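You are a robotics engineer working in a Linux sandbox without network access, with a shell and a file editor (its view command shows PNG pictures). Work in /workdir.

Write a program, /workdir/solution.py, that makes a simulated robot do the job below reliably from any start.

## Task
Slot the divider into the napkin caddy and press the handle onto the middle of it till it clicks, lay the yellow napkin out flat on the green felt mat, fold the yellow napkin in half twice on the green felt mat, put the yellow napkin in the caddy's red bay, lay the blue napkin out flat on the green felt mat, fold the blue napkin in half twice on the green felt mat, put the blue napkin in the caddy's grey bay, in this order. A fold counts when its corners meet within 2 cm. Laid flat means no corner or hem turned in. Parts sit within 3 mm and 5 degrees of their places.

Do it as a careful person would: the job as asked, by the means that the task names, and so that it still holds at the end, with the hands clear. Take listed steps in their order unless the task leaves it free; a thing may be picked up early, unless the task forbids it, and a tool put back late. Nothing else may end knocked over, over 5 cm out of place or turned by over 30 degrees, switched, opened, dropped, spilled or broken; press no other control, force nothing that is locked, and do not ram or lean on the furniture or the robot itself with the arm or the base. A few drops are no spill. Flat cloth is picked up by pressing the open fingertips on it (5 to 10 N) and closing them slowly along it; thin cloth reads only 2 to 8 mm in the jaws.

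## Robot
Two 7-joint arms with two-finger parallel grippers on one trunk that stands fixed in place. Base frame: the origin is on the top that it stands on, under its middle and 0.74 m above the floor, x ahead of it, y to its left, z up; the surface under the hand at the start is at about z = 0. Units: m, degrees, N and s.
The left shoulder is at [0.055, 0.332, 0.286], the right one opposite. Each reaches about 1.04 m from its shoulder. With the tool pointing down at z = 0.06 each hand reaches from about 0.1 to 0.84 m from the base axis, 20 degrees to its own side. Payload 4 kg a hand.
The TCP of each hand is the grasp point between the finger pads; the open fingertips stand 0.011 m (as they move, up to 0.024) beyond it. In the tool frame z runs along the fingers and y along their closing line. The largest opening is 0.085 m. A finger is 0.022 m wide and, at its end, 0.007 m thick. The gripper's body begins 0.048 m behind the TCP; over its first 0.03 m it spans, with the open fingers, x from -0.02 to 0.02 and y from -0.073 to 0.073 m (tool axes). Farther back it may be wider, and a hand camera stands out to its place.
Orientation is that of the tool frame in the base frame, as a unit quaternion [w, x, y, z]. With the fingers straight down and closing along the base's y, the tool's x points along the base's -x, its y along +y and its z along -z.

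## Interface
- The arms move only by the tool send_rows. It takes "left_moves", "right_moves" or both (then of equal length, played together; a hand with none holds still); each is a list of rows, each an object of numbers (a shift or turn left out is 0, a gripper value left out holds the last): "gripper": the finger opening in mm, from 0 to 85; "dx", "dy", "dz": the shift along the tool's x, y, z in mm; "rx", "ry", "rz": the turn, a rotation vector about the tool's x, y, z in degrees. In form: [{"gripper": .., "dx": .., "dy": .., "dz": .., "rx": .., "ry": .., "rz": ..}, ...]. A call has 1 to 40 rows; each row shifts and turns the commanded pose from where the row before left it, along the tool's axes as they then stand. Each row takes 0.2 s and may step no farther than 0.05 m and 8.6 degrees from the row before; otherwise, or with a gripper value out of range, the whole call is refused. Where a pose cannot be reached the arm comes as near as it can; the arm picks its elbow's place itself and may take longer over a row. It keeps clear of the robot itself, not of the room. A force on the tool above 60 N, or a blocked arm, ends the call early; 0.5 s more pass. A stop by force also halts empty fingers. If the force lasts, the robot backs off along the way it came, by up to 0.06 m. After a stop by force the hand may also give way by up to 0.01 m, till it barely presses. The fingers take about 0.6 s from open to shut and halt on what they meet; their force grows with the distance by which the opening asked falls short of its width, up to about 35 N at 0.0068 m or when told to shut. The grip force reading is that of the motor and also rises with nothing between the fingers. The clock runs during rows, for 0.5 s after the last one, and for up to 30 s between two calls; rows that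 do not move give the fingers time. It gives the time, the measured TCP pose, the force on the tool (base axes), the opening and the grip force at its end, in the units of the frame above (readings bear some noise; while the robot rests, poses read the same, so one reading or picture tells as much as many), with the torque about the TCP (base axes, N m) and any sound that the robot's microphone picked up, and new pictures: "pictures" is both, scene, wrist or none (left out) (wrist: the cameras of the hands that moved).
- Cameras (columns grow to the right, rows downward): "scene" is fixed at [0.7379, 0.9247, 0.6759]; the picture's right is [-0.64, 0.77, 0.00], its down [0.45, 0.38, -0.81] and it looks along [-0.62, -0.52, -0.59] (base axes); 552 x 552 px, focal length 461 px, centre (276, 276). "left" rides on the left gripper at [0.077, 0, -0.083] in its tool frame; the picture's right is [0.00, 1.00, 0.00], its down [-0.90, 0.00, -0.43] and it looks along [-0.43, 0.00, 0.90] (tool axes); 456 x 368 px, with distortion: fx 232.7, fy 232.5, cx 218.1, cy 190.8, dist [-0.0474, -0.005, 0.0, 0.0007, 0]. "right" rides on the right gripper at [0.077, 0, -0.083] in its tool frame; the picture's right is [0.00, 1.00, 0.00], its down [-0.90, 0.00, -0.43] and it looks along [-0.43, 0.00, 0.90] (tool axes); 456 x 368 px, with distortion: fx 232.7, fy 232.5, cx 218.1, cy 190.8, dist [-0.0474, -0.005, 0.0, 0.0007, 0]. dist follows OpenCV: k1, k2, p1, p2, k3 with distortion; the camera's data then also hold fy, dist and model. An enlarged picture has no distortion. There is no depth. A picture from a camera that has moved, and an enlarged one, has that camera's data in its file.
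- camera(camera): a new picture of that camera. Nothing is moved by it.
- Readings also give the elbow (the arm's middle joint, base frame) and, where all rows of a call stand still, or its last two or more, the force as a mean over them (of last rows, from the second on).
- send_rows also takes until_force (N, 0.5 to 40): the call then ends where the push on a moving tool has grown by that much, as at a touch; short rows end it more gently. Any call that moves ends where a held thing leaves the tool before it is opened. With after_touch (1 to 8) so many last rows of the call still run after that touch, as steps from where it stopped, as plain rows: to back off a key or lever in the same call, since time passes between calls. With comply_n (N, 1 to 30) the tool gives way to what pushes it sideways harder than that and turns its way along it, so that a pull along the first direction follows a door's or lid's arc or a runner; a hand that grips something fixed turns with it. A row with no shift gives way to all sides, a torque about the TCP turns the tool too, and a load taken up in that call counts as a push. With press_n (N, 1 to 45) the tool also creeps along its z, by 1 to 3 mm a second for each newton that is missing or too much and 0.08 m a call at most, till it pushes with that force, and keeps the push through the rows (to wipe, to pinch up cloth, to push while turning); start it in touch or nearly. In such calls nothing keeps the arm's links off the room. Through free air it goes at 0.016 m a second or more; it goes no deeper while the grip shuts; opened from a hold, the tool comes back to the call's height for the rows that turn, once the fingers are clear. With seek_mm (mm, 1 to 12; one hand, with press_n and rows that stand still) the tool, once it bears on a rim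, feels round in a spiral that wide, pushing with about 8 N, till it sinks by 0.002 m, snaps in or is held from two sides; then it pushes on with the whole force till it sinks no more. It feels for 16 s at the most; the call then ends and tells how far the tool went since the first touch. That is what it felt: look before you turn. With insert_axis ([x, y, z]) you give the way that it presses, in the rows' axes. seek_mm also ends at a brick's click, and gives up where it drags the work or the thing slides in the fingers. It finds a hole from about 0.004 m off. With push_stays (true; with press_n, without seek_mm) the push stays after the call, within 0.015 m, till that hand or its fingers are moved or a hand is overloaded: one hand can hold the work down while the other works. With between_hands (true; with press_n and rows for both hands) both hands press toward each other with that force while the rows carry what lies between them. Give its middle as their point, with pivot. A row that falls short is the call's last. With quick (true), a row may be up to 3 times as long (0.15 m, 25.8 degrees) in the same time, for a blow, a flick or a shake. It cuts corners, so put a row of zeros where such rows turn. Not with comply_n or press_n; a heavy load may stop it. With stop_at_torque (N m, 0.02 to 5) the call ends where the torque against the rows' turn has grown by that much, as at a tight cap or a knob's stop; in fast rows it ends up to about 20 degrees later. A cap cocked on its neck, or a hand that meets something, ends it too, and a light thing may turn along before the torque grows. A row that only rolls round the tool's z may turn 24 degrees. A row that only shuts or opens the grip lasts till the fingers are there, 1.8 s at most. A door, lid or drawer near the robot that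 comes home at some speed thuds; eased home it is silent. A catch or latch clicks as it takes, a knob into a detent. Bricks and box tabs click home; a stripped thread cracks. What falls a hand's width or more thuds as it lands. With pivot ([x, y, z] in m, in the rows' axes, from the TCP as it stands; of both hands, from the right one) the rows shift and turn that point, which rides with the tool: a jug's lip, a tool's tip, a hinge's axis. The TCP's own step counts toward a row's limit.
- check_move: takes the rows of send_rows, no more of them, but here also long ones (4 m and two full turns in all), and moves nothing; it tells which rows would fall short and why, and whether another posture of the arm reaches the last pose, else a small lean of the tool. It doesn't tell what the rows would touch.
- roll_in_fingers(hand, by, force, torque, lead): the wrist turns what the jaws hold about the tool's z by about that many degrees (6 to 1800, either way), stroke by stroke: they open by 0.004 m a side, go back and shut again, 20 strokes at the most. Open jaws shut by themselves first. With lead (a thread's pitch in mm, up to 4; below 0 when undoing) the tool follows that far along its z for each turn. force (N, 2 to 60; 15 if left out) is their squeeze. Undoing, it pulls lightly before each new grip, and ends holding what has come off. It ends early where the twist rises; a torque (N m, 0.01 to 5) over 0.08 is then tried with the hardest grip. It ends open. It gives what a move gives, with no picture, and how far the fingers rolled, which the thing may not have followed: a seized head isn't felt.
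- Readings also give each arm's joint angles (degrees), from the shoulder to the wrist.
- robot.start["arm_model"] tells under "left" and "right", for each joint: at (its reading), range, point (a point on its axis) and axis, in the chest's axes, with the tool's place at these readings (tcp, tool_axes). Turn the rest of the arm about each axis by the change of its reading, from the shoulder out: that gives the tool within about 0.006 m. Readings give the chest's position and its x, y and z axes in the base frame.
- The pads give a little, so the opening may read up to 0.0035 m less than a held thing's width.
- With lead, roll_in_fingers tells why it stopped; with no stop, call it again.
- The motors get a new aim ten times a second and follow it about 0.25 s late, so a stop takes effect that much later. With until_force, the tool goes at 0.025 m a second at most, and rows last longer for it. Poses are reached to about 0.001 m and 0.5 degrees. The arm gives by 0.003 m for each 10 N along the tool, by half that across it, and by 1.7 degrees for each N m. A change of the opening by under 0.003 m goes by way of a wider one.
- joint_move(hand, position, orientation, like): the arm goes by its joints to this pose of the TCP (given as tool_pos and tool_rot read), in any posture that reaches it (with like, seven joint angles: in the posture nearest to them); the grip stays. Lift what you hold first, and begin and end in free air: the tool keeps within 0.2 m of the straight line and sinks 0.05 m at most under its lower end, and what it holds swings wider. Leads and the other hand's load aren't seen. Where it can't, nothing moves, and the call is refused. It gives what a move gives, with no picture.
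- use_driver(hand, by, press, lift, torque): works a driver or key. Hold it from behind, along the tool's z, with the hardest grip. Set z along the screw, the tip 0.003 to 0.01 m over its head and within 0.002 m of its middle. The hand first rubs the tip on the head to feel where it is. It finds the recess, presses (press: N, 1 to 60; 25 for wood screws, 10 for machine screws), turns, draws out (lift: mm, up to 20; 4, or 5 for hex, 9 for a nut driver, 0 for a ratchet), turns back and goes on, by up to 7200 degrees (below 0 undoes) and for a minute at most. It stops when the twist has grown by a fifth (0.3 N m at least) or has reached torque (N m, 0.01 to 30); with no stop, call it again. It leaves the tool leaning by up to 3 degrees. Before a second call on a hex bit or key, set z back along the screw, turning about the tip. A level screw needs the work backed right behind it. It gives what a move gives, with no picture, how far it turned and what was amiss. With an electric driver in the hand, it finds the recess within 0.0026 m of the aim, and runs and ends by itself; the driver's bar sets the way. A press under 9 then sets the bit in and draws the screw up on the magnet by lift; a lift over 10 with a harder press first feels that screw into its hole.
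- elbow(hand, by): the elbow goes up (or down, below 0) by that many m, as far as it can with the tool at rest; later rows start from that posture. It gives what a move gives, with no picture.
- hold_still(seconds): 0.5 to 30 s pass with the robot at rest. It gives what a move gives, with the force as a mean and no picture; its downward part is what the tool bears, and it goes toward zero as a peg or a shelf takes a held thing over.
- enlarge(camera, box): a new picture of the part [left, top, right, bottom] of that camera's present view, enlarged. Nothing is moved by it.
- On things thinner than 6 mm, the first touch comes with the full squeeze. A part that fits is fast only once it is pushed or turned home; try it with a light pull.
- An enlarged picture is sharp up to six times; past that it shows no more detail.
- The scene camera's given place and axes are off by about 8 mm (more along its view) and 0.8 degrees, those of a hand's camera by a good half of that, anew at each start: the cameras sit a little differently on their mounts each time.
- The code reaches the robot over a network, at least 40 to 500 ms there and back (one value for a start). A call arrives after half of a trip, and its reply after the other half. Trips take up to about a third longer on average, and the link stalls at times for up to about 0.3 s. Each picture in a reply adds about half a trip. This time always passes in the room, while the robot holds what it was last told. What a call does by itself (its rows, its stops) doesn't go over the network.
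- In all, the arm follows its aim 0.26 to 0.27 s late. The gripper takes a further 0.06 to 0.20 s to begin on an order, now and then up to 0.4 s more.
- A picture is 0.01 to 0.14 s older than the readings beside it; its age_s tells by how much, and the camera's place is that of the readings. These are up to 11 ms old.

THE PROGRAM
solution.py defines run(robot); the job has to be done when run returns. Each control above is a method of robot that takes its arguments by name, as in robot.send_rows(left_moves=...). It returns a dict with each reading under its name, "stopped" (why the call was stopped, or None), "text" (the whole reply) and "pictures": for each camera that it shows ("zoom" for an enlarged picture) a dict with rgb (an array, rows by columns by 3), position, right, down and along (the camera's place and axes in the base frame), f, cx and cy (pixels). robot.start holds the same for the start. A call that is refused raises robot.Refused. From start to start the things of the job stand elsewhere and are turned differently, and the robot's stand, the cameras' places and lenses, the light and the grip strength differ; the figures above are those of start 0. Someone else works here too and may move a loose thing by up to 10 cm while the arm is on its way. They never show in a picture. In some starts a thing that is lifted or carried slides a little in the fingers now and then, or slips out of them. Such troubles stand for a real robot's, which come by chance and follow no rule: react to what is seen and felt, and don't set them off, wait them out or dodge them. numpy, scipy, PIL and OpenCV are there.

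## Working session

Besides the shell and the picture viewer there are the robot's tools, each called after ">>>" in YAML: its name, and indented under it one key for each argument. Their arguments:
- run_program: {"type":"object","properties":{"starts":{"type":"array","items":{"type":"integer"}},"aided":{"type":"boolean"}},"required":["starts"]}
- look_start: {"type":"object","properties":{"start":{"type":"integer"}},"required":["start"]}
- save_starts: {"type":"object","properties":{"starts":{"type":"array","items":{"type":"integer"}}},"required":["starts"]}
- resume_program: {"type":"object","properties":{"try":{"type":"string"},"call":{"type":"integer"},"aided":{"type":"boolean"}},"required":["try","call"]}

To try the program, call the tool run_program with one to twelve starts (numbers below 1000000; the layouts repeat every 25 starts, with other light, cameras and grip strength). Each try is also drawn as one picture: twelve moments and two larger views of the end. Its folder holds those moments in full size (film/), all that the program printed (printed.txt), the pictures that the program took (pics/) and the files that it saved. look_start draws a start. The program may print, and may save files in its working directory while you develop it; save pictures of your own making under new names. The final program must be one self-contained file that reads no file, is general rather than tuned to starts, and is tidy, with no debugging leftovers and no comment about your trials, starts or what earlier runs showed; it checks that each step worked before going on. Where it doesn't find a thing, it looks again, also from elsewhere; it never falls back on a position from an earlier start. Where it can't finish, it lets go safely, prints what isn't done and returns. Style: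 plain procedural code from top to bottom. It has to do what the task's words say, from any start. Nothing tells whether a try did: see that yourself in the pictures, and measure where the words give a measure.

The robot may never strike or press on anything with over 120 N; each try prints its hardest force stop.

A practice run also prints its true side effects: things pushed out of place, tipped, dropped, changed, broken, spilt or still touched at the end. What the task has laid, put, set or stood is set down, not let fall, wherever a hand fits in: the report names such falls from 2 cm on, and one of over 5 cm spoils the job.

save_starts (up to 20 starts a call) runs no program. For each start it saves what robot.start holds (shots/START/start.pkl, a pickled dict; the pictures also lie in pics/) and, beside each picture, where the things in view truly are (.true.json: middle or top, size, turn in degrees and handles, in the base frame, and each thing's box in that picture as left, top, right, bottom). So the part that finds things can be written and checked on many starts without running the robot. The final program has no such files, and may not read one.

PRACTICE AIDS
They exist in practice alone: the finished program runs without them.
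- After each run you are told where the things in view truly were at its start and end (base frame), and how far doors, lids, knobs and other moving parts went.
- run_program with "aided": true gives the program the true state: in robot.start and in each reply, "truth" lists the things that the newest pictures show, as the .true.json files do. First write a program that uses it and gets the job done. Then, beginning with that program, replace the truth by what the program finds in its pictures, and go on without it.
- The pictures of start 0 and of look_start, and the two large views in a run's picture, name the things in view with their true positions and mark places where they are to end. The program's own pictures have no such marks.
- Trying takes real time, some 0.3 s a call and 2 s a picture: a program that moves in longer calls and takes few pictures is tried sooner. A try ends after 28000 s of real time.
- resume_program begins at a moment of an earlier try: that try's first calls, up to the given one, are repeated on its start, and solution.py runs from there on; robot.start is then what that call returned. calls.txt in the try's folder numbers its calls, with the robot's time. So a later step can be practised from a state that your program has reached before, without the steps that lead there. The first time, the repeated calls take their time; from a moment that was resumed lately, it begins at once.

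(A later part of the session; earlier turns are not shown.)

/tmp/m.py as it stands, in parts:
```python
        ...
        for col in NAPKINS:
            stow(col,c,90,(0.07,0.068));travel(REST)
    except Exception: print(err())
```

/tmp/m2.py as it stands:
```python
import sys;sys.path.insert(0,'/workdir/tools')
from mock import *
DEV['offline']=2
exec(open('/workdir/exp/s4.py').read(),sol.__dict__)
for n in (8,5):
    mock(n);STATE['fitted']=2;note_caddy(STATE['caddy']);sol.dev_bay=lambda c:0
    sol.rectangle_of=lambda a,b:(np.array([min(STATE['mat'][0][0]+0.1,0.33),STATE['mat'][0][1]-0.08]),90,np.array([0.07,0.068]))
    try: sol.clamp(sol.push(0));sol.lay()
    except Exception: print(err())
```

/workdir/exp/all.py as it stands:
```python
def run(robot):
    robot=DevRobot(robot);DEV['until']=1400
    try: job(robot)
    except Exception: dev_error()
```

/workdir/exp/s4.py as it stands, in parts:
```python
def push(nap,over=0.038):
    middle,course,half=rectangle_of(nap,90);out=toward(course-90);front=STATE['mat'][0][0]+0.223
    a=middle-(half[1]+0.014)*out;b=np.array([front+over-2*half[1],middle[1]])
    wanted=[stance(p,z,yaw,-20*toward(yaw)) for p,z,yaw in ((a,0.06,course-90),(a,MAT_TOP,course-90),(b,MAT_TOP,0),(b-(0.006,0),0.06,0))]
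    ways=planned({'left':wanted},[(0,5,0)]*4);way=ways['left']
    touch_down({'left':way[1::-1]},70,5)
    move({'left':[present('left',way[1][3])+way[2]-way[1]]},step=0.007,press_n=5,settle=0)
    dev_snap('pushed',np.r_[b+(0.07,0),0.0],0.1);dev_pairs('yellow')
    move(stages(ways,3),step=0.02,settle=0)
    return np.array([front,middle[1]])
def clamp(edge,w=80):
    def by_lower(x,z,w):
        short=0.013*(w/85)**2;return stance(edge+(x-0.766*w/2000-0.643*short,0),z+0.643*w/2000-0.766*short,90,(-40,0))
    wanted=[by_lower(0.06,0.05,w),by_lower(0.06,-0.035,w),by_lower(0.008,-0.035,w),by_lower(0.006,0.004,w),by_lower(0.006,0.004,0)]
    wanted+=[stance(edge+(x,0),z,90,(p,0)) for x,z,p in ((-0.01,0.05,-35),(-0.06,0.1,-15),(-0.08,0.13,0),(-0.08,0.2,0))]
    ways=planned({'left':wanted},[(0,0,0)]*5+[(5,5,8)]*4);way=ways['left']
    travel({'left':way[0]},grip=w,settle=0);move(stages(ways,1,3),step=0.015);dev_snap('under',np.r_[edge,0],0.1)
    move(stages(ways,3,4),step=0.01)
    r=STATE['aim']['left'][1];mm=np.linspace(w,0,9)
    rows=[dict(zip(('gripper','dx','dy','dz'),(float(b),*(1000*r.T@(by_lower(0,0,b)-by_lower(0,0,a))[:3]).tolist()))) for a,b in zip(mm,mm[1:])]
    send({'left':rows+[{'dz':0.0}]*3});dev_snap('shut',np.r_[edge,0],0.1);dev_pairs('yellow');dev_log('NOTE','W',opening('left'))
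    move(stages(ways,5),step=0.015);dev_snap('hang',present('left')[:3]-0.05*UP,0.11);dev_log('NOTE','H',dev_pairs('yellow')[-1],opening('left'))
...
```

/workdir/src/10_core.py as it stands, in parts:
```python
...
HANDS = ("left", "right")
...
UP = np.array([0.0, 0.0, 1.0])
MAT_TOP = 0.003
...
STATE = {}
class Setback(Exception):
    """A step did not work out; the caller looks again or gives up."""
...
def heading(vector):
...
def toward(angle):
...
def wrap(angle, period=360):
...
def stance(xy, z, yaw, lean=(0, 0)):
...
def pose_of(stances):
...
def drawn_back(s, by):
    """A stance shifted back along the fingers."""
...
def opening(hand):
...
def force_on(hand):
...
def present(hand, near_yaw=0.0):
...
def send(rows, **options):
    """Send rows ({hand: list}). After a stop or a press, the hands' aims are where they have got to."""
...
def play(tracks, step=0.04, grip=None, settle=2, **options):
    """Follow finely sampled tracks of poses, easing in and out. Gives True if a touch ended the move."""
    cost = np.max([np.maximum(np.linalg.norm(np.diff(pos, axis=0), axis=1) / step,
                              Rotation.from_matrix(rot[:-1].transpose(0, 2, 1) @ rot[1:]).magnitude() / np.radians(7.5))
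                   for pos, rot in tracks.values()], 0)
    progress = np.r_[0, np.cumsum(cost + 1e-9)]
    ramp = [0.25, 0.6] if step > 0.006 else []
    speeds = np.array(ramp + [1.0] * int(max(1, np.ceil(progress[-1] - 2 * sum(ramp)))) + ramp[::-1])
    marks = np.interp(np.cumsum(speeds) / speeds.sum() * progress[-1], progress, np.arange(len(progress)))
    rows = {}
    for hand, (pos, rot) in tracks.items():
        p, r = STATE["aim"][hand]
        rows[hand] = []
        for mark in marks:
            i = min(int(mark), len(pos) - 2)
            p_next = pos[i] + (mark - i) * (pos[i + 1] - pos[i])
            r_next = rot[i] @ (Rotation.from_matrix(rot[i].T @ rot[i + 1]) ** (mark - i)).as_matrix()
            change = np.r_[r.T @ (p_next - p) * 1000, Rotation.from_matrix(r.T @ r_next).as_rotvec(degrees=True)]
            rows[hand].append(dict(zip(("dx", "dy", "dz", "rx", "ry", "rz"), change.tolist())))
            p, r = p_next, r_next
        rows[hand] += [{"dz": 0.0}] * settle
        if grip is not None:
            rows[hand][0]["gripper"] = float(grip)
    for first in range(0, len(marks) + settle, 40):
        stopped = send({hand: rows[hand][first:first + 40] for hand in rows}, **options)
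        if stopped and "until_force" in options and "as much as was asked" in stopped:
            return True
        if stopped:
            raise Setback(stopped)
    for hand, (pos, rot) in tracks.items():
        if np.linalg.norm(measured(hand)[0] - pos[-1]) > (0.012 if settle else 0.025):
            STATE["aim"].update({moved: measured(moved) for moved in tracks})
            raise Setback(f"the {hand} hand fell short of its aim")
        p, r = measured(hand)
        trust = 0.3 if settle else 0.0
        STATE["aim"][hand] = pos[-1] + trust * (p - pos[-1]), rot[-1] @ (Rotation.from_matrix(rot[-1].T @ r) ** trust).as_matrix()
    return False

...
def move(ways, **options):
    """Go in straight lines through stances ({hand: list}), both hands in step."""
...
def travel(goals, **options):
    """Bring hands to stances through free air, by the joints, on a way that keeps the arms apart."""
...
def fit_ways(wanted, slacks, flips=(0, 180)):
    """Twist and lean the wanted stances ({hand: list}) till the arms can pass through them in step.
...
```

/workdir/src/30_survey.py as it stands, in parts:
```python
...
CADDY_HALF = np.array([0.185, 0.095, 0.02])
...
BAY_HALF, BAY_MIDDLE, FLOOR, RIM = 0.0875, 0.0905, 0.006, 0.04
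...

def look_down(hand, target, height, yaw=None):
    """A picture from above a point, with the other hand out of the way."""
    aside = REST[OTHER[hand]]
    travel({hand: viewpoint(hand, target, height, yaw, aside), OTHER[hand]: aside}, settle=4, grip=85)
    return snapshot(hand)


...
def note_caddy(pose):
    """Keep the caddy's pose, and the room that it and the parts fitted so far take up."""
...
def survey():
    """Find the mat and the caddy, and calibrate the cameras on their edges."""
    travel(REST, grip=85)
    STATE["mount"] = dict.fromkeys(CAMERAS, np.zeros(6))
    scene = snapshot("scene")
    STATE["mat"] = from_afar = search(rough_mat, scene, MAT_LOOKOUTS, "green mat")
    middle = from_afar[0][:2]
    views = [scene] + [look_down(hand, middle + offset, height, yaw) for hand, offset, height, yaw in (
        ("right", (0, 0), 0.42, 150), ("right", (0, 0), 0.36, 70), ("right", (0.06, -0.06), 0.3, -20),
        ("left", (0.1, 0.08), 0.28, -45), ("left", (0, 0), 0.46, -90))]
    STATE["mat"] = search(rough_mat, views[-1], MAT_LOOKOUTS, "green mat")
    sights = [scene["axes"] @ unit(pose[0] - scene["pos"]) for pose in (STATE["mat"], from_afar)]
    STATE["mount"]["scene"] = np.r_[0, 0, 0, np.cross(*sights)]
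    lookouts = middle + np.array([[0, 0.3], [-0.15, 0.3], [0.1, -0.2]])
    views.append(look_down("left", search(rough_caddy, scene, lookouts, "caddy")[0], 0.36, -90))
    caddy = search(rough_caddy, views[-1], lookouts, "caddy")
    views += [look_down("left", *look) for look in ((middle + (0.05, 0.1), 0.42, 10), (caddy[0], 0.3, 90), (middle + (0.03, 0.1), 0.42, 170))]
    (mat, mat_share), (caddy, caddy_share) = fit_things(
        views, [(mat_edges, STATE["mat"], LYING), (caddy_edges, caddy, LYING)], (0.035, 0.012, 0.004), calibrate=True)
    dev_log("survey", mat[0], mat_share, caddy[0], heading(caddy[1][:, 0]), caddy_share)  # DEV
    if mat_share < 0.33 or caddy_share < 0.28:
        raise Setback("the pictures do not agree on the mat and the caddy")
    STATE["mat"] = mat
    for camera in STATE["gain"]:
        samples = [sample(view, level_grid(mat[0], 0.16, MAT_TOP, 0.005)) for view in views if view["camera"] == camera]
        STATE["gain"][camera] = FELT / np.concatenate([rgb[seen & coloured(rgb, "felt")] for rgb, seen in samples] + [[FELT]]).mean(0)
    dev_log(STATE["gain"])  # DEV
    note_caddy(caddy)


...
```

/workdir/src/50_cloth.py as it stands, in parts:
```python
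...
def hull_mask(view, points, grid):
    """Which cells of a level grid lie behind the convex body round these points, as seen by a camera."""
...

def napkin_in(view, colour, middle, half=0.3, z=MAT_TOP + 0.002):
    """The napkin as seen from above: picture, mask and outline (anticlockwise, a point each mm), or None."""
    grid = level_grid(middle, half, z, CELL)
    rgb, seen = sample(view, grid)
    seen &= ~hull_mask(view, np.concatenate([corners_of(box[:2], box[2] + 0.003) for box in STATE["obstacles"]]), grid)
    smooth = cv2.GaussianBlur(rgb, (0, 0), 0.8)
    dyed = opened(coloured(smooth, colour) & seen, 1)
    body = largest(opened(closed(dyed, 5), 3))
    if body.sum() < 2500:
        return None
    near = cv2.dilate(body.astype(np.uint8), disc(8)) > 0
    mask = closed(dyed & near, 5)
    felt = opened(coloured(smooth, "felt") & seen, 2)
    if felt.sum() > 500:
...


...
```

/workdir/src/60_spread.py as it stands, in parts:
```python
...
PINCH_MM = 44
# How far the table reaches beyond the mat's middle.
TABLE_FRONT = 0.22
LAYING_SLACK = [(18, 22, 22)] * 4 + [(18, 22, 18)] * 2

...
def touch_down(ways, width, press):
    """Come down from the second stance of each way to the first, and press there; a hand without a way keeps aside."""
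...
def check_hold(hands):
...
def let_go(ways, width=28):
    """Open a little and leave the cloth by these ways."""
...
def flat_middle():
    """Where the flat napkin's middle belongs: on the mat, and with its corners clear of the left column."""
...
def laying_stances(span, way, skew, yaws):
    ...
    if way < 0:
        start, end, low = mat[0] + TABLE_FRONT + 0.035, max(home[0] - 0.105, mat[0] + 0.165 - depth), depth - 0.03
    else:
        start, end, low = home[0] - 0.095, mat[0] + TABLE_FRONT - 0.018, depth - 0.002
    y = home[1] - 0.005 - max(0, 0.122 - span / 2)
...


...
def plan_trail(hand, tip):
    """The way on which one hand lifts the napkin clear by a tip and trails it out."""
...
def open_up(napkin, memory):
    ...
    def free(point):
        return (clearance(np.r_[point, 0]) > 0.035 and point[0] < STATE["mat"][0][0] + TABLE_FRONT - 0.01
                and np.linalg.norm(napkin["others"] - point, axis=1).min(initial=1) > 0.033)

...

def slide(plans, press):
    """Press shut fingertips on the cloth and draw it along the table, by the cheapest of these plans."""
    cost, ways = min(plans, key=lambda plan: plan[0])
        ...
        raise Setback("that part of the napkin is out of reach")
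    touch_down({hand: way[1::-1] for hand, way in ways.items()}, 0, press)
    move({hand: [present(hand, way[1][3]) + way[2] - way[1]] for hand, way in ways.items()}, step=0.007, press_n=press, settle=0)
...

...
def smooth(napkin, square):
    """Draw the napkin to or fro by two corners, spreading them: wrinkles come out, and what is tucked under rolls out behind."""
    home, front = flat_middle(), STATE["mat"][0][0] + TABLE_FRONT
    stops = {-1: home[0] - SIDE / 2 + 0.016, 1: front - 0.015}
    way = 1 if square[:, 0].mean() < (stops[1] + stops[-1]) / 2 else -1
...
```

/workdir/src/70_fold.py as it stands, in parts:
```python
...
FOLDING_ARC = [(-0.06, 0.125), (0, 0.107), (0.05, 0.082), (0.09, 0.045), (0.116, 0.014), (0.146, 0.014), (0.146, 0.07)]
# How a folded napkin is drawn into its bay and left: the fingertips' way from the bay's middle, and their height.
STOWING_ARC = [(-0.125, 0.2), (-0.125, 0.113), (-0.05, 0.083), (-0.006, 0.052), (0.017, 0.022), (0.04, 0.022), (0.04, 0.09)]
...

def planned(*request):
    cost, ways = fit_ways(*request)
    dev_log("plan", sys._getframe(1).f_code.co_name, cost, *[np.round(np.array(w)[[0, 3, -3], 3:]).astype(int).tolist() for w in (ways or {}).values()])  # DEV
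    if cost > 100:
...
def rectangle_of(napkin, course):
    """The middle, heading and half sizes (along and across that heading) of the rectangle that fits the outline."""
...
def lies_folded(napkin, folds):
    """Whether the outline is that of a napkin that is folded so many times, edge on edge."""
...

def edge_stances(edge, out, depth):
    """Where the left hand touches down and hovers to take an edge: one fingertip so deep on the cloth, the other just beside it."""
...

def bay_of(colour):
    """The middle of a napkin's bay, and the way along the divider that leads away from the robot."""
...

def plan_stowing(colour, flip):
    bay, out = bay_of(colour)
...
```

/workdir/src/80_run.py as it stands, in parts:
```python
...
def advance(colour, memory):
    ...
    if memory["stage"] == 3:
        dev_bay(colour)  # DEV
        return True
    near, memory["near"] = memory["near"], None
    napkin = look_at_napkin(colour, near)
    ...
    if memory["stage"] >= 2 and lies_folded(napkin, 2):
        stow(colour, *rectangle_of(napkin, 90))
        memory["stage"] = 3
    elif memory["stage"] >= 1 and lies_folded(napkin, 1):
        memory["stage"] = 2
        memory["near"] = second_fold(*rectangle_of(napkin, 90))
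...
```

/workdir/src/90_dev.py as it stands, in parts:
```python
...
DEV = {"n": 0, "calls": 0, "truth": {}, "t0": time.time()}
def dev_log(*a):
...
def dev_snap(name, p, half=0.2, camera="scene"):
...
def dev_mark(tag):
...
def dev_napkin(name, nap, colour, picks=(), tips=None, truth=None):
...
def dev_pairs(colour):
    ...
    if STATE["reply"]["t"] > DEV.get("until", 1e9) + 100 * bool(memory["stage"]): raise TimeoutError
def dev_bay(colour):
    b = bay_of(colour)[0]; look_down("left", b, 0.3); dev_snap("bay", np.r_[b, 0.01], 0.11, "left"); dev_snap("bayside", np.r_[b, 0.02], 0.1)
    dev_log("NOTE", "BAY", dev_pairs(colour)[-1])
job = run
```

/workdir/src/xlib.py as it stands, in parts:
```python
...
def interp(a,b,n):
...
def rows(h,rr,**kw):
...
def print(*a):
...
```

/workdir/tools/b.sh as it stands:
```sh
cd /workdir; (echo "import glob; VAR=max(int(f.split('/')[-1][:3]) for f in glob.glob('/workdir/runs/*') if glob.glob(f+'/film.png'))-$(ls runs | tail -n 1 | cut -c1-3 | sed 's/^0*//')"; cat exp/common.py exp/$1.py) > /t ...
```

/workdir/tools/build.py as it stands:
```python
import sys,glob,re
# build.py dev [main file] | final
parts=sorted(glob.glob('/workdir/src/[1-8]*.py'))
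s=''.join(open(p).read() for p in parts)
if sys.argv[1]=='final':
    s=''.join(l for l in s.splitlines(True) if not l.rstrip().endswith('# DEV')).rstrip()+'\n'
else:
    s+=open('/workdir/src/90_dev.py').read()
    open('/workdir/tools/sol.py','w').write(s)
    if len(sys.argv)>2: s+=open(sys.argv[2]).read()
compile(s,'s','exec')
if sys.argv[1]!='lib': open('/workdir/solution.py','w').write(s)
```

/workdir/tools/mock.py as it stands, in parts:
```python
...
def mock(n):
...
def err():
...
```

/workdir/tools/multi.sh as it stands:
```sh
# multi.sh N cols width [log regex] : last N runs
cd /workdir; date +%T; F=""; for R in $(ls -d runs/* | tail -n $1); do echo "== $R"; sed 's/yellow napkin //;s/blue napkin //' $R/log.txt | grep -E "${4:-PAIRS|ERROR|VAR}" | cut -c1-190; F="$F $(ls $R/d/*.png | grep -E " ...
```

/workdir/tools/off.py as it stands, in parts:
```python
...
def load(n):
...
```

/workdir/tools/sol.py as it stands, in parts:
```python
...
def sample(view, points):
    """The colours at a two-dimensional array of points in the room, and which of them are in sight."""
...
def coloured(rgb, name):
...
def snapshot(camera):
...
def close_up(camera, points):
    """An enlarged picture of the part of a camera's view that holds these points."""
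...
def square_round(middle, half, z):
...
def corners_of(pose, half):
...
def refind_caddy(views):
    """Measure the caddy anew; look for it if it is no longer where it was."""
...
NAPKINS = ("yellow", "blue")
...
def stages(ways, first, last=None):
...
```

View /workdir/view/a.png

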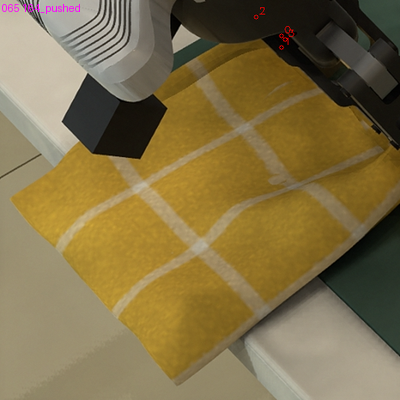

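```bash
cd /workdir && python3 - <<'E'
p='src/10_core.py';s=open(p).read()
s=s.replace('''    """Follow finely sampled tracks of poses, easing in and out. Gives True if a touch ended the move."""''','''    """Follow finely sampled tracks of poses, easing in and out. Gives True if a touch ended the move.

    grip is an opening in mm, or a first and a last one.
    """''')
s=s.replace('''            p, r = p_next, r_next
        rows[hand] += [{"dz": 0.0}] * settle
        if grip is not None:
            rows[hand][0]["gripper"] = float(grip)
''','''            if grip is not None:
                rows[hand][-1]["gripper"] = round(float(np.interp(mark, (0, len(pos) - 1), np.resize(grip, 2))), 1)
            p, r = p_next, r_next
        rows[hand] += [{"dz": 0.0}] * settle
''')
s=s.replace('''        if stopped:
            raise Setback(stopped)
    for hand, (pos, rot) in tracks.items():''','''        if stopped and "left the tool" in stopped and all(STATE["grip"][hand] > 0 for hand in tracks):
            # Cloth that only lay against the open fingers has come away from them.
            done = sum(np.linalg.norm(pos[:-1] - STATE["aim"][hand][0], axis=1) for hand, (pos, _) in tracks.items()).argmin()
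            return play({hand: (pos[done:], rot[done:]) for hand, (pos, rot) in tracks.items()}, step, None, settle, **options)
        if stopped:
            raise Setback(stopped)
    for hand, (pos, rot) in tracks.items():''')
open(p,'w').write(s)
p='exp/s4.py';s=open(p).read()
i=s.index("    r=STATE['aim']");j=s.index(";dev_snap('shut'")
s=s[:i]+"    move(stages(ways,4,5),step=0.005,grip=(w,0),settle=3)"+s[j:]
s=s.replace("move(stages(ways,3),step=0.02,settle=0)","move(stages(ways,3),step=0.02,settle=0,grip=80)").replace("(b-(0.006,0),0.06,0)","(b-(0.03,0),0.06,0)")
open(p,'w').write(s)
E
grep -n 'set_grip\|grip=' src/40_caddy.py | cut -c1-140; python3 tools/build.py lib; python3 /tmp/m2.py && bash tools/b.sh s4
```

```text
109:    set_grip([hand], 0, wait=2)
119:    travel({"left": above}, grip=width, settle=0)
156:    set_grip(["right"], 55, wait=0)
159:    set_grip(["left"], 85)
162:    travel({"left": drawn_back(last, 0.06)}, grip=40)
165:    set_grip(["right"], 40)
222:            set_grip(["left"], 30)
255:    set_grip(["left"], 42)
plan push 0.014352887046291531 [[0, -20, 0], [0, -20, 0], [0, -20, 0]]
plan clamp 0.04881355216874018 [[90, -40, 0], [90, -40, 0], [90, -15, 0]]
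NOTE W 0.0025
NOTE H 0 0.0025
plan lay 0.009421145953582457 [[361, 0, 0], [361, 0, -18], [361, 0, -18]]
plan push 0.48380895262708484 [[0, -20, 0], [0, -20, 0], [0, -22, 0]]
plan clamp 0.5298739750107275 [[90, -40, 0], [90, -40, 0], [90, -15, 0]]
NOTE W 0.0025
NOTE H 0 0.0025
plan lay 0.009748461182367794 [[181, 0, 0], [181, 0, -18], [181, 0, -18]]
21:56:13
```

>>> resume_program:
  try: "056_start408"
  call: 156
  aided: true

```text
start 408: the program ran to its end; ended at 411 s after 25 calls; force stops 0; side effects: none; picture: runs/066_start408/film.png
truly, at the start (base frame, m): napkin caddy middle [0.253, 0.674, 0.02], turned 91.0 degrees; caddy divider middle [0.168, 0.672, 0.044], turned 91.0 degrees; caddy handle middle [0.343, 0.676, 0.017], turned 101.0 degrees; yellow napkin middle [0.348, 0.108, 0.014], its own corners [[0.34, 0.005, 0.001], [0.413, 0.085, 0.001], [0.273, 0.205, 0.011], [0.293, 0.067, 0.001]], 35% lying open; green felt mat top [0.25, 0.375, 0.003], turned 90.0 degrees; caddy's red bay top [0.344, 0.676, 0.006], turned 91.0 degrees; blue napkin middle [0.126, 0.089, 0.016], its own corners [[0.138, 0.056, 0.001], [0.039, 0.107, 0.007], [0.041, 0.185, 0.016], [0.238, 0.124, 0.001]], 38% lying open; caddy's grey bay top [0.162, 0.672, 0.006], turned 91.0 degrees; teal sock middle [0.27, -0.11, 0.004], its own corners (two of the hem, then the upper outer ends) [[0.413, -0.142, 0.005], [0.276, -0.044, 0.005], [0.119, -0.122, 0.006], [0.147, -0.172, 0.007]], the middle of its top edge [0.299, -0.114, 0.001], 100% lying open; teal sock middle [0.27, -0.215, 0.004], its own corners (two of the hem, then the upper outer ends) [[0.413, -0.247, 0.005], [0.276, -0.149, 0.005], [0.119, -0.227, 0.006], [0.147, -0.277, 0.007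]], the middle of its top edge [0.299, -0.219, 0.001], 100% lying open
truly, at the end (base frame, m): napkin caddy middle [0.253, 0.674, 0.02], turned 91.0 degrees; caddy divider middle [0.253, 0.675, 0.041], turned 91.0 degrees; caddy handle middle [0.253, 0.675, 0.077], turned -89.0 degrees; yellow napkin middle [0.35, 0.684, 0.01], its own corners [[0.416, 0.616, 0.007], [0.402, 0.62, 0.009], [0.415, 0.624, 0.022], [0.411, 0.619, 0.01]], 26% lying open; green felt mat top [0.25, 0.375, 0.003], turned 90.0 degrees; caddy's red bay top [0.343, 0.676, 0.006], turned 91.0 degrees; blue napkin middle [0.126, 0.089, 0.016], its own corners [[0.138, 0.056, 0.001], [0.039, 0.107, 0.007], [0.041, 0.185, 0.016], [0.24, 0.128, 0.001]], 38% lying open; caddy's grey bay top [0.162, 0.672, 0.006], turned 91.0 degrees; teal sock middle [0.27, -0.11, 0.004], its own corners (two of the hem, then the upper outer ends) [[0.413, -0.142, 0.005], [0.276, -0.044, 0.005], [0.119, -0.122, 0.006], [0.147, -0.172, 0.007]], the middle of its top edge [0.299, -0.114, 0.001], 100% lying open; teal sock middle [0.27, -0.215, 0.004], its own corners (two of the hem, then the upper outer ends) [[0.413, -0.247, 0.005], [0.276, -0.149, 0.005], [0.119, -0.227, 0.006], [0.147, -0.277, 0.007]], the middle of its top edge [0.299, -0.219, 0.001], 100% lying open
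```

```bash
cd /workdir && bash tools/multi.sh 1 3 400 'NOTE|ERROR|VAR|TRUTH'
```

```text
21:59:38
== runs/066_start408
[164 374s] TRUTH  [[0.364, 0.229, 0.004], [0.37, 0.24, 0.007], [0.372, 0.227, 0.021], [0.366, 0.236, 0.008]] 0.26 0.033 [0.433, 0.291, 0.005]
[171 389s] TRUTH  [[0.371, 0.228, 0.004], [0.379, 0.241, 0.008], [0.381, 0.229, 0.02], [0.374, 0.235, 0.008]] 0.25 0.032 [0.44, 0.291, 0.008]
[171 389s] NOTE W 0.0038
[173 394s] TRUTH  [[0.398, 0.229, 0.088], [0.386, 0.244, 0.097], [0.369, 0.242, 0.095], [0.395, 0.235, 0.093]] 0.07 0.233 [0.392, 0.292, 0.159]
[173 394s] NOTE H 32 0.003
[181 410s] TRUTH  [[0.416, 0.616, 0.007], [0.402, 0.62, 0.009], [0.415, 0.624, 0.022], [0.411, 0.619, 0.01]] 0.26 0.034 [0.35, 0.684, 0.01]
[181 410s] NOTE BAY 18
```

View /workdir/view/a.png

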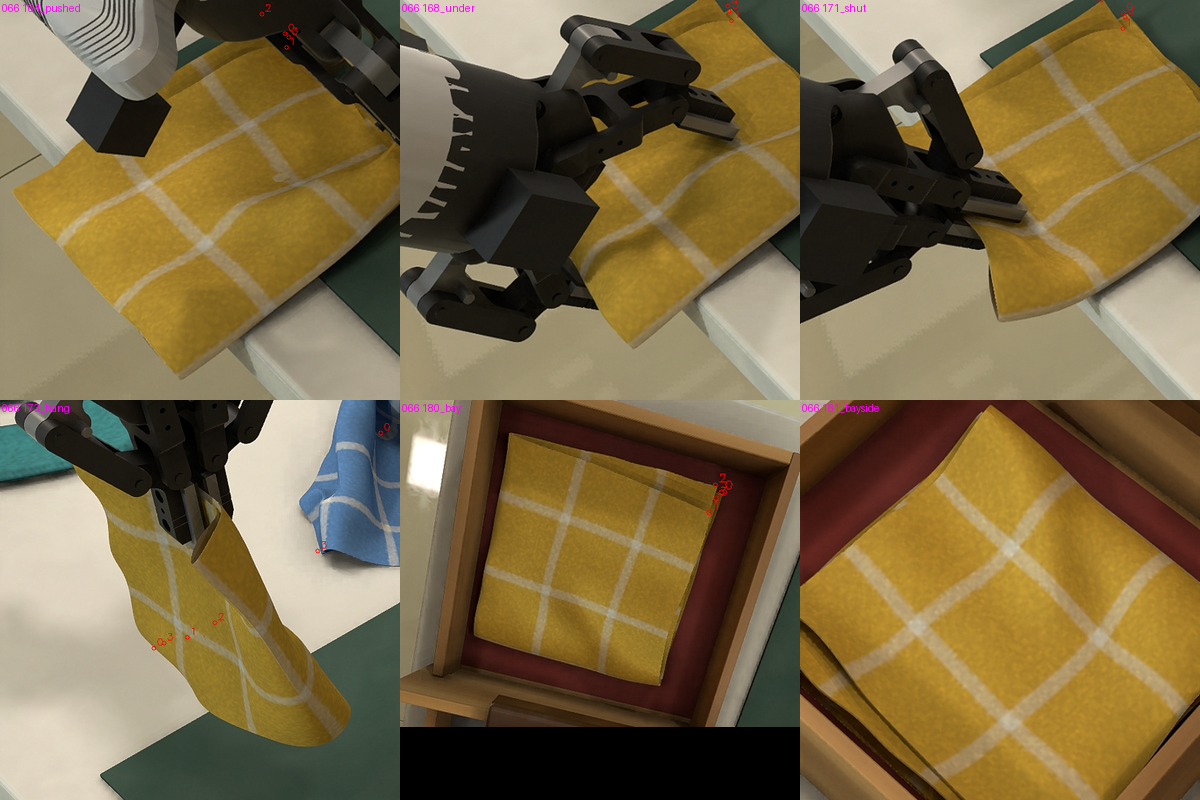

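```bash
cd /workdir && python3 - <<'E'
p='src/70_fold.py';s=open(p).read()
i=s.index('# How a folded napkin is drawn');j=s.index('\n\ndef planned')
s=s[:i]+'''# How a folded napkin is drawn into its bay and left: the fingertips' way from the bay's middle, their height, and the fingers' pitch.
STOWING_ARC = [(-0.125, 0.2, 0), (-0.125, 0.13, 0), (-0.05, 0.1, 10), (0.003, 0.06, 18), (0.039, 0.018, 18), (0.043, 0.05, 12), (0.043, 0.12, 0)]
# How much the fingers take of the doubled napkin's end, and how far the quartered one is pushed out over the table's edge.
END_DEPTH, OVERHANG = 0.052, 0.038
'''+s[j:]
i=s.index('def edge_stances');j=s.index('def bay_of')
s=s[:i]+'''def take_end(ways, out):
    """One fingertip holds the cloth down while the other slides in on the mat and gathers both layers of the end against it."""
    width = 1000 * END_DEPTH + 6
    touch_down(ways, width, 8)
    step = STATE["aim"]["left"][1].T @ np.r_[-out, 0] * (width / 2 - 3) / 8
    rows = [dict(zip(("gripper", "dx", "dy", "dz"), (float(mm), *step.tolist()))) for mm in np.linspace(width, 0, 9)[1:]]
    dev_log("NOTE", "share", round(1000 * (STATE["reply"]["left_ft_torque"][0] - 0.018 * force_on("left")[1]) / force_on("left")[2]))  # DEV
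    send({"left": rows + [{"dz": 0.0}] * 3}, press_n=8)
    dev_snap("shut", present("left")[:3] + 0.01 * UP, 0.08)  # DEV
    check_hold(ways)


def second_fold(middle, course, half):
    """Take the doubled napkin's end toward +y and turn it over onto the other end."""
    out, arm = toward(course), half[0] - END_DEPTH
    arc = [(half[0] + (0.006 - END_DEPTH) / 2, z, -3.4) for z in (MAT_TOP, 0.07)]
    arc += [(0.75 * arm, 0.45 * arm, -15), (0.1 * arm, 0.9 * arm, -5), (-0.55 * arm, 0.75 * arm, 10), (0.005 - arm, 0.04, 10),
            (-0.005 - arm, 0.022, 10), (-0.025 - arm, 0.018, 0), (-0.085 - arm, 0.014, -5), (-0.09 - arm, 0.07, 0)]
    ways = planned({"left": [stance(middle + s * out, z, course + 90, pitch * out) for s, z, pitch in arc]},
                   [(0, 5, 0), (5, 10, 5)] + [(0, 6, 8)] * 5 + [(0, 5, 0)] * 2 + [(0, 6, 8)])
    take_end(ways, out)
    move(stages(ways, 2, -3), step=0.015)
    dev_log("NOTE", "W", opening("left"))  # DEV
    check_hold(ways)
    let_go(stages(ways, -3), 50)
    return middle - half[0] / 2 * out


# ---------------------------------------------------------------- stowing

def push_to_edge(middle, course, half):
    """Push the folded napkin along the table till its first fold juts out over the front edge. Gives that point of the edge."""
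    start, edge = middle - (half[1] + 0.014) * toward(course - 90), np.array([STATE["front"], middle[1]])
    end = edge + (OVERHANG - 2 * half[1], 0)
    stops = ((start, 0.06, course - 90), (start, MAT_TOP, course - 90), (end, MAT_TOP, 0), (end - (0.03, 0), 0.06, 0))
    if end[0] - start[0] > 0.022:
        slide([fit_ways({"left": [stance(xy, z, yaw, -20 * toward(yaw)) for xy, z, yaw in stops]}, [(0, 5, 0)] * 4)], 5, 70)
    dev_snap("pushed", np.r_[edge - (0.03, 0), 0.0], 0.1)  # DEV
    return edge


def lift_from_edge(edge):
    """Reach under the part that juts out, so as to take all four layers as they lie, and lift the napkin."""
    def by_lower_tip(x, z, mm):
        lower = stance(edge + (x, 0), z, 90, (-40, 0))
        return drawn_back(lower - np.r_[pose_of(lower)[1][:, 1], 0, 0, 0] * mm / 2000, 0.013 * (mm / 85) ** 2)

    wanted = [by_lower_tip(*place) for place in ((0.06, 0.05, 80), (0.06, -0.035, 80), (0.008, -0.035, 80), (0.006, 0.004, 80), (0.006, 0.004, 0))]
    wanted += [stance(edge + (x, 0), z, 90, (pitch, 0)) for x, z, pitch in ((-0.015, 0.05, -35), (-0.06, 0.1, -15), (-0.09, 0.13, 0), (-0.1, 0.19, 0))]
    ways = planned({"left": wanted}, [(0, 0, 0)] * 5 + [(5, 5, 8)] * 4)
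    travel({"left": ways["left"][0]}, grip=80, settle=0)
    move(stages(ways, 1, 4), step=0.012)
    move(stages(ways, 4, 5), step=0.005, grip=(80, 0), settle=3)
    check_hold(ways)
    move(stages(ways, 5), step=0.015)
    check_hold(ways)


'''+s[j:]
i=s.index('def plan_stowing')
s=s[:i]+'''def plan_stowing(colour, flips):
    bay, out = bay_of(colour)
    return planned({"left": [stance(bay + s * out, z, heading(out) + 90, -pitch * out) for s, z, pitch in STOWING_ARC]},
                   [(5, 10, 16)] * 3 + [(0, 6, 10)] * 4, flips)


def stow(colour, rectangle):
    """Lift the folded napkin, draw it in over the caddy's rim and lay it on the bay's floor."""
    lift_from_edge(push_to_edge(*rectangle))
    above = plan_stowing(colour, (0, 180))["left"][0]
    travel({"left": above}, step=0.025, settle=4)
    dev_snap("hang", present("left")[:3] - 0.07 * UP, 0.13); dev_log("NOTE", "H", dev_pairs(colour)[-1], opening("left")); dev_mark("hang")  # DEV
    check_hold(["left"])
    refind_caddy([close_up("scene", corners_of(STATE["caddy"], CADDY_HALF + 0.03)), snapshot("left")])
    ways = plan_stowing(colour, [180 * (abs(wrap(above[3])) < 90)])
    move(stages(ways, 0, -2), step=0.015)
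    check_hold(ways)
    let_go(stages(ways, -2))


def look_into_bay(colour):
    """What lies of the napkin on its bay's floor, or None."""
    bay = bay_of(colour)[0]
    floor = corners_of((np.r_[bay, FLOOR], STATE["caddy"][1]), np.array([BAY_HALF - 0.002, BAY_HALF - 0.002, 0]))
    look_down("left", bay, 0.32)
    return napkin_in(close_up("left", square_round(bay, 0.1, FLOOR)), colour, bay, 0.2, FLOOR + 0.004, floor)


def fetch_back(napkin):
    """Take a napkin that lies untidily in its bay out again. Gives its middle and the way it trails."""
    cost, act = plan_trail("left", {"grasp": napkin["middle"], "inward": STATE["caddy"][1][:2, 0]})
    if cost > 100:
        raise Setback("the napkin in the bay is out of reach")
    return act()


'''
open(p,'w').write(s)
p='src/60_spread.py';s=open(p).read()
s=s.replace('''# How far the table reaches beyond the mat's middle.
TABLE_FRONT = 0.22
''','').replace('STATE["mat"][0][0] + TABLE_FRONT - 0.01','STATE["front"] - 0.013').replace('mat[0] + TABLE_FRONT + 0.035','STATE["front"] + 0.032').replace('mat[0] + TABLE_FRONT - 0.018','STATE["front"] - 0.021')
s=s.replace('''    home, front = flat_middle(), STATE["mat"][0][0] + TABLE_FRONT
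''','''    home = flat_middle()
''').replace('1: front - 0.015}','1: STATE["front"] - 0.018}')
s=s.replace('''def slide(plans, press):
    """Press shut fingertips on the cloth and draw it along the table, by the cheapest of these plans."""''','''def slide(plans, press, width=0):
    """Press the fingertips down and draw them along the table, by the cheapest of these plans."""''').replace("ways.items()}, 0, press)","ways.items()}, width, press)")
open(p,'w').write(s)
p='src/50_cloth.py';s=open(p).read()
s=s.replace('''z=MAT_TOP + 0.002):
    """The napkin as seen from above: picture, mask and outline (anticlockwise, a point each mm), or None."""''','''z=MAT_TOP + 0.002, within=None):
    """The napkin as seen from above: picture, mask and outline (anticlockwise, a point each mm), or None.

    It is sought between the points given as within, or else outside the caddy.
    """''')
s=s.replace('''    seen &= ~hull_mask(view, np.concatenate([corners_of(box[:2], box[2] + 0.003) for box in STATE["obstacles"]]), grid)
''','''    caddy = np.concatenate([corners_of(box[:2], box[2] + 0.003) for box in STATE["obstacles"]])
    seen &= ~hull_mask(view, caddy, grid) if within is None else hull_mask(view, within, grid)
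''')
open(p,'w').write(s)
p='src/30_survey.py';s=open(p).read()
s=s.replace('''def look_down(hand''','''def table_front(views):
    """The x of the table's front edge: where, ahead of the mat, its bright top gives way to the floor."""
    middle, found = STATE["mat"][0], []
    xs = middle[0] + np.arange(0.19, 0.32, 0.001)
    for view in views:
        rgb, seen = sample(view, np.stack(np.broadcast_arrays(xs, middle[1] + np.linspace(-0.15, 0.1, 11)[:, None], 0.0), -1))
        fall = (rgb[:, :-4] - rgb[:, 4:]).sum(-1) * (seen[:, :-4] & seen[:, 4:] & coloured(rgb[:, :-4], "table"))
        found += list(xs[fall.argmax(1) + 2][fall.max(1) > 40])
    if len(found) < 10:
        raise Setback("the table's edge is not in sight")
    return np.median(found)


def look_down(hand''')
s=s.replace('''    dev_log(STATE["gain"])  # DEV
''','''    STATE["front"] = table_front(views)
    dev_log(STATE["gain"], "front", STATE["front"] - mat[0][0])  # DEV
''').replace('"""Find the mat and the caddy, and','"""Find the mat, the table\'s edge and the caddy, and')
open(p,'w').write(s)
p='src/80_run.py';s=open(p).read()
s=s.replace('''        dev_bay(colour)  # DEV
        return True
''','''        napkin = look_into_bay(colour)
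        dev_bay(colour, napkin)  # DEV
        if napkin is not None and lies_folded(napkin, 2):
            return True
        memory["near"], memory["trailed"] = (None, None) if napkin is None else fetch_back(napkin)
        memory.update(stage=2, slides=0)
''')
s=s.replace('''        stow(colour, *rectangle_of(napkin, 90))
        memory["stage"] = 3
''','''        memory["stage"] = 3
        stow(colour, rectangle_of(napkin, 90))
''')
open(p,'w').write(s)
p='src/90_dev.py';s=open(p).read()
i=s.index('def dev_bay');j=s.index('job = run')
s=s[:i]+'''def dev_bay(colour, napkin):
    if napkin is not None: dev_napkin("bay", napkin, colour, tips=[])
    dev_log("NOTE", "BAY", dev_pairs(colour)[-1]); dev_mark("look")
'''+s[j:]
open(p,'w').write(s)
E
grep -n TABLE_FRONT src/*.py; sed -i 's/stow(col,c,90,(0.07,0.068))/stow(col,(c,90,(0.07,0.068)))/' /tmp/m.py; sed -i 's/;travel(REST)/;print("%.0f"%plan_trail("left",{"grasp":bay_of(col)[0],"inward":STATE["caddy"][1][:2,0]})[0],end=" # ");travel(REST)/' /tmp/m.py
python3 tools/build.py lib; python3 /tmp/m.py | sed 's/plan_s/p/g; s/lift_f/l/g; s/ | /|/g'
cat > /tmp/e.py <<'E'
import sys;sys.path.insert(0,'/workdir/tools')
from off import *
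import glob,pickle
for r in sorted(glob.glob('/workdir/runs/050*')):
    vs=[pickle.load(open(f,'rb')) for f in sorted(glob.glob(r+'/v/*.pkl'))[:14]]
    STATE['mat']=vs[-1]['mat'];print(round(1000*(table_front(vs[:10])-STATE['mat'][0][0])),end=' ')
E
python3 /tmp/e.py
```

```text
 0 first_ 1|second 1|l 0|p 3|p 3|12 # l 0|p 0|p 0|8 # 
 1 second 1|l 0|p 3|p 3|13 # l 0|p 1|p 1|8 # 
 2 second 1|l 0|p 0|p 0|3 # l 0|p 2|p 2|4 # 
 3 first_ 1|second 1|l 0|p 0|p 0|3 # l 0|p 1|p 1|4 # 
 4 second 1|l 0|p 0|p 0|3 # l 0|p 2|p 2|inf # 
 5 first_ 4|second 4|l 1|p 0|p 0|4 # l 1|p 1|p 1|inf # 
 6 second 1|l 0|p 0|p 0|3 # l 0|p 1|p 1|4 # 
 7 second 1|l 0|p 0|p 0|3 # l 0|p 1|p 1|inf # 
 8 second 1|l 0|p 0|p 0|3 # l 0|p 1|p 1|inf # 
 9 second 5|l 1|p 0|p 0|4 # l 1|p 1|p 1|inf # 
 10 second 5|l 1|p 1|p 1|4 # l 1|p 1|p 1|inf # 
 11 second 5|l 1|p 0|p 0|4 # l 1|p 1|p 1|inf # 
 12 second 5|l 1|p 1|p 1|12 # l 1|p 0|p 0|8 # 
 13 second 1|l 0|p 0|p 0|3 # l 0|p 2|p 2|inf # 
 14 second 1|l 0|p 0|p 0|3 # l 0|p 1|p 1|4 # 
 15 second 1|l 0|p 0|p 0|3 # l 0|p 2|p 2|4 # 
 16 second 5|l 1|p 0|p 0|4 # l 1|p 1|p 1|inf # 
 17 second 1|l 0|p 0|p 0|3 # l 0|p 1|p 1|inf # 
 18 second 1|l 0|p 0|p 0|3 # l 0|p 1|p 1|4 # 
 19 second 5|l 1|p 0|p 0|4 # l 1|p 1|p 1|inf # 
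 20 second 1|l 0|p 0|p 0|3 # l 0|p 1|p 1|inf # 
 21 second 1|l 0|p 0|p 0|3 # l 0|p 1|p 1|4 # 
 22 second 5|l 1|p 0|p 0|4 # l 1|p 1|p 1|inf # 
 23 second 5|l 1|p 0|p 0|4 # l 1|p 1|p 1|inf # 
 24 second 5|l 1|p 0|p 0|4 # l 1|p 1|p 1|inf # 222 222 220 219 222 224 225 223 223 219 223 218 
```

```bash
cd /workdir && python3 - <<'E'
p='src/30_survey.py';s=open(p).read()
s=s.replace('''    for view in views:
        rgb, seen = sample(view, np.stack(np.broadcast_arrays(xs,''','''    for view in (view for view in views if view["camera"] in HANDS):
        rgb, seen = sample(view, np.stack(np.broadcast_arrays(xs,''').replace('''(rgb[:, :-4] - rgb[:, 4:]).sum(-1) * (seen[:, :-4] & seen[:, 4:] & coloured(rgb[:, :-4], "table"))''','''(rgb[:, :-6] - rgb[:, 6:]).sum(-1) * (seen[:, :-6] & seen[:, 6:] & coloured(rgb[:, :-6], "table"))''').replace('fall.argmax(1) + 2]','fall.argmax(1) + 3]').replace('np.median(found)','np.percentile(found, 65)')
open(p,'w').write(s)
p='src/70_fold.py';s=open(p).read()
s=s.replace('''    cost, act = plan_trail("left", {"grasp": napkin["middle"], "inward": STATE["caddy"][1][:2, 0]})
''','''    cost, act = min((plan_trail("left", {"grasp": napkin["middle"], "inward": toward(yaw)}) for yaw in (0, -90, 180)), key=lambda plan: plan[0])
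''')
open(p,'w').write(s)
E
python3 tools/build.py lib; python3 /tmp/e.py; cat > /tmp/m3.py <<'E'
import sys;sys.path.insert(0,'/workdir/tools')
from mock import *
DEV['offline']=1
for n in range(25):
    mock(n);STATE['fitted']=2;note_caddy(STATE['caddy'])
    for c in NAPKINS:
        try: fetch_back({'middle':bay_of(c)[0]});look_down('left',bay_of(c)[0],0.32)
        except Exception: print(n,c,err())
E
python3 /tmp/m3.py
```

```text
222 221 222 220 222 225 222 223 222 222 223 219 
```

```bash
cd /workdir && sed -i 's/(0.008, -0.035, 80), (0.006, 0.004, 80), (0.006, 0.004, 0)/(0.01, -0.035, 80), (0.008, 0.004, 80), (0.008, 0.004, 0)/; s/OVERHANG = 0.052, 0.038/OVERHANG = 0.052, 0.04/' src/70_fold.py && sed -i 's/1400/1050/' exp/all.py && bash tools/b.sh all
```

```text
22:02:18
```

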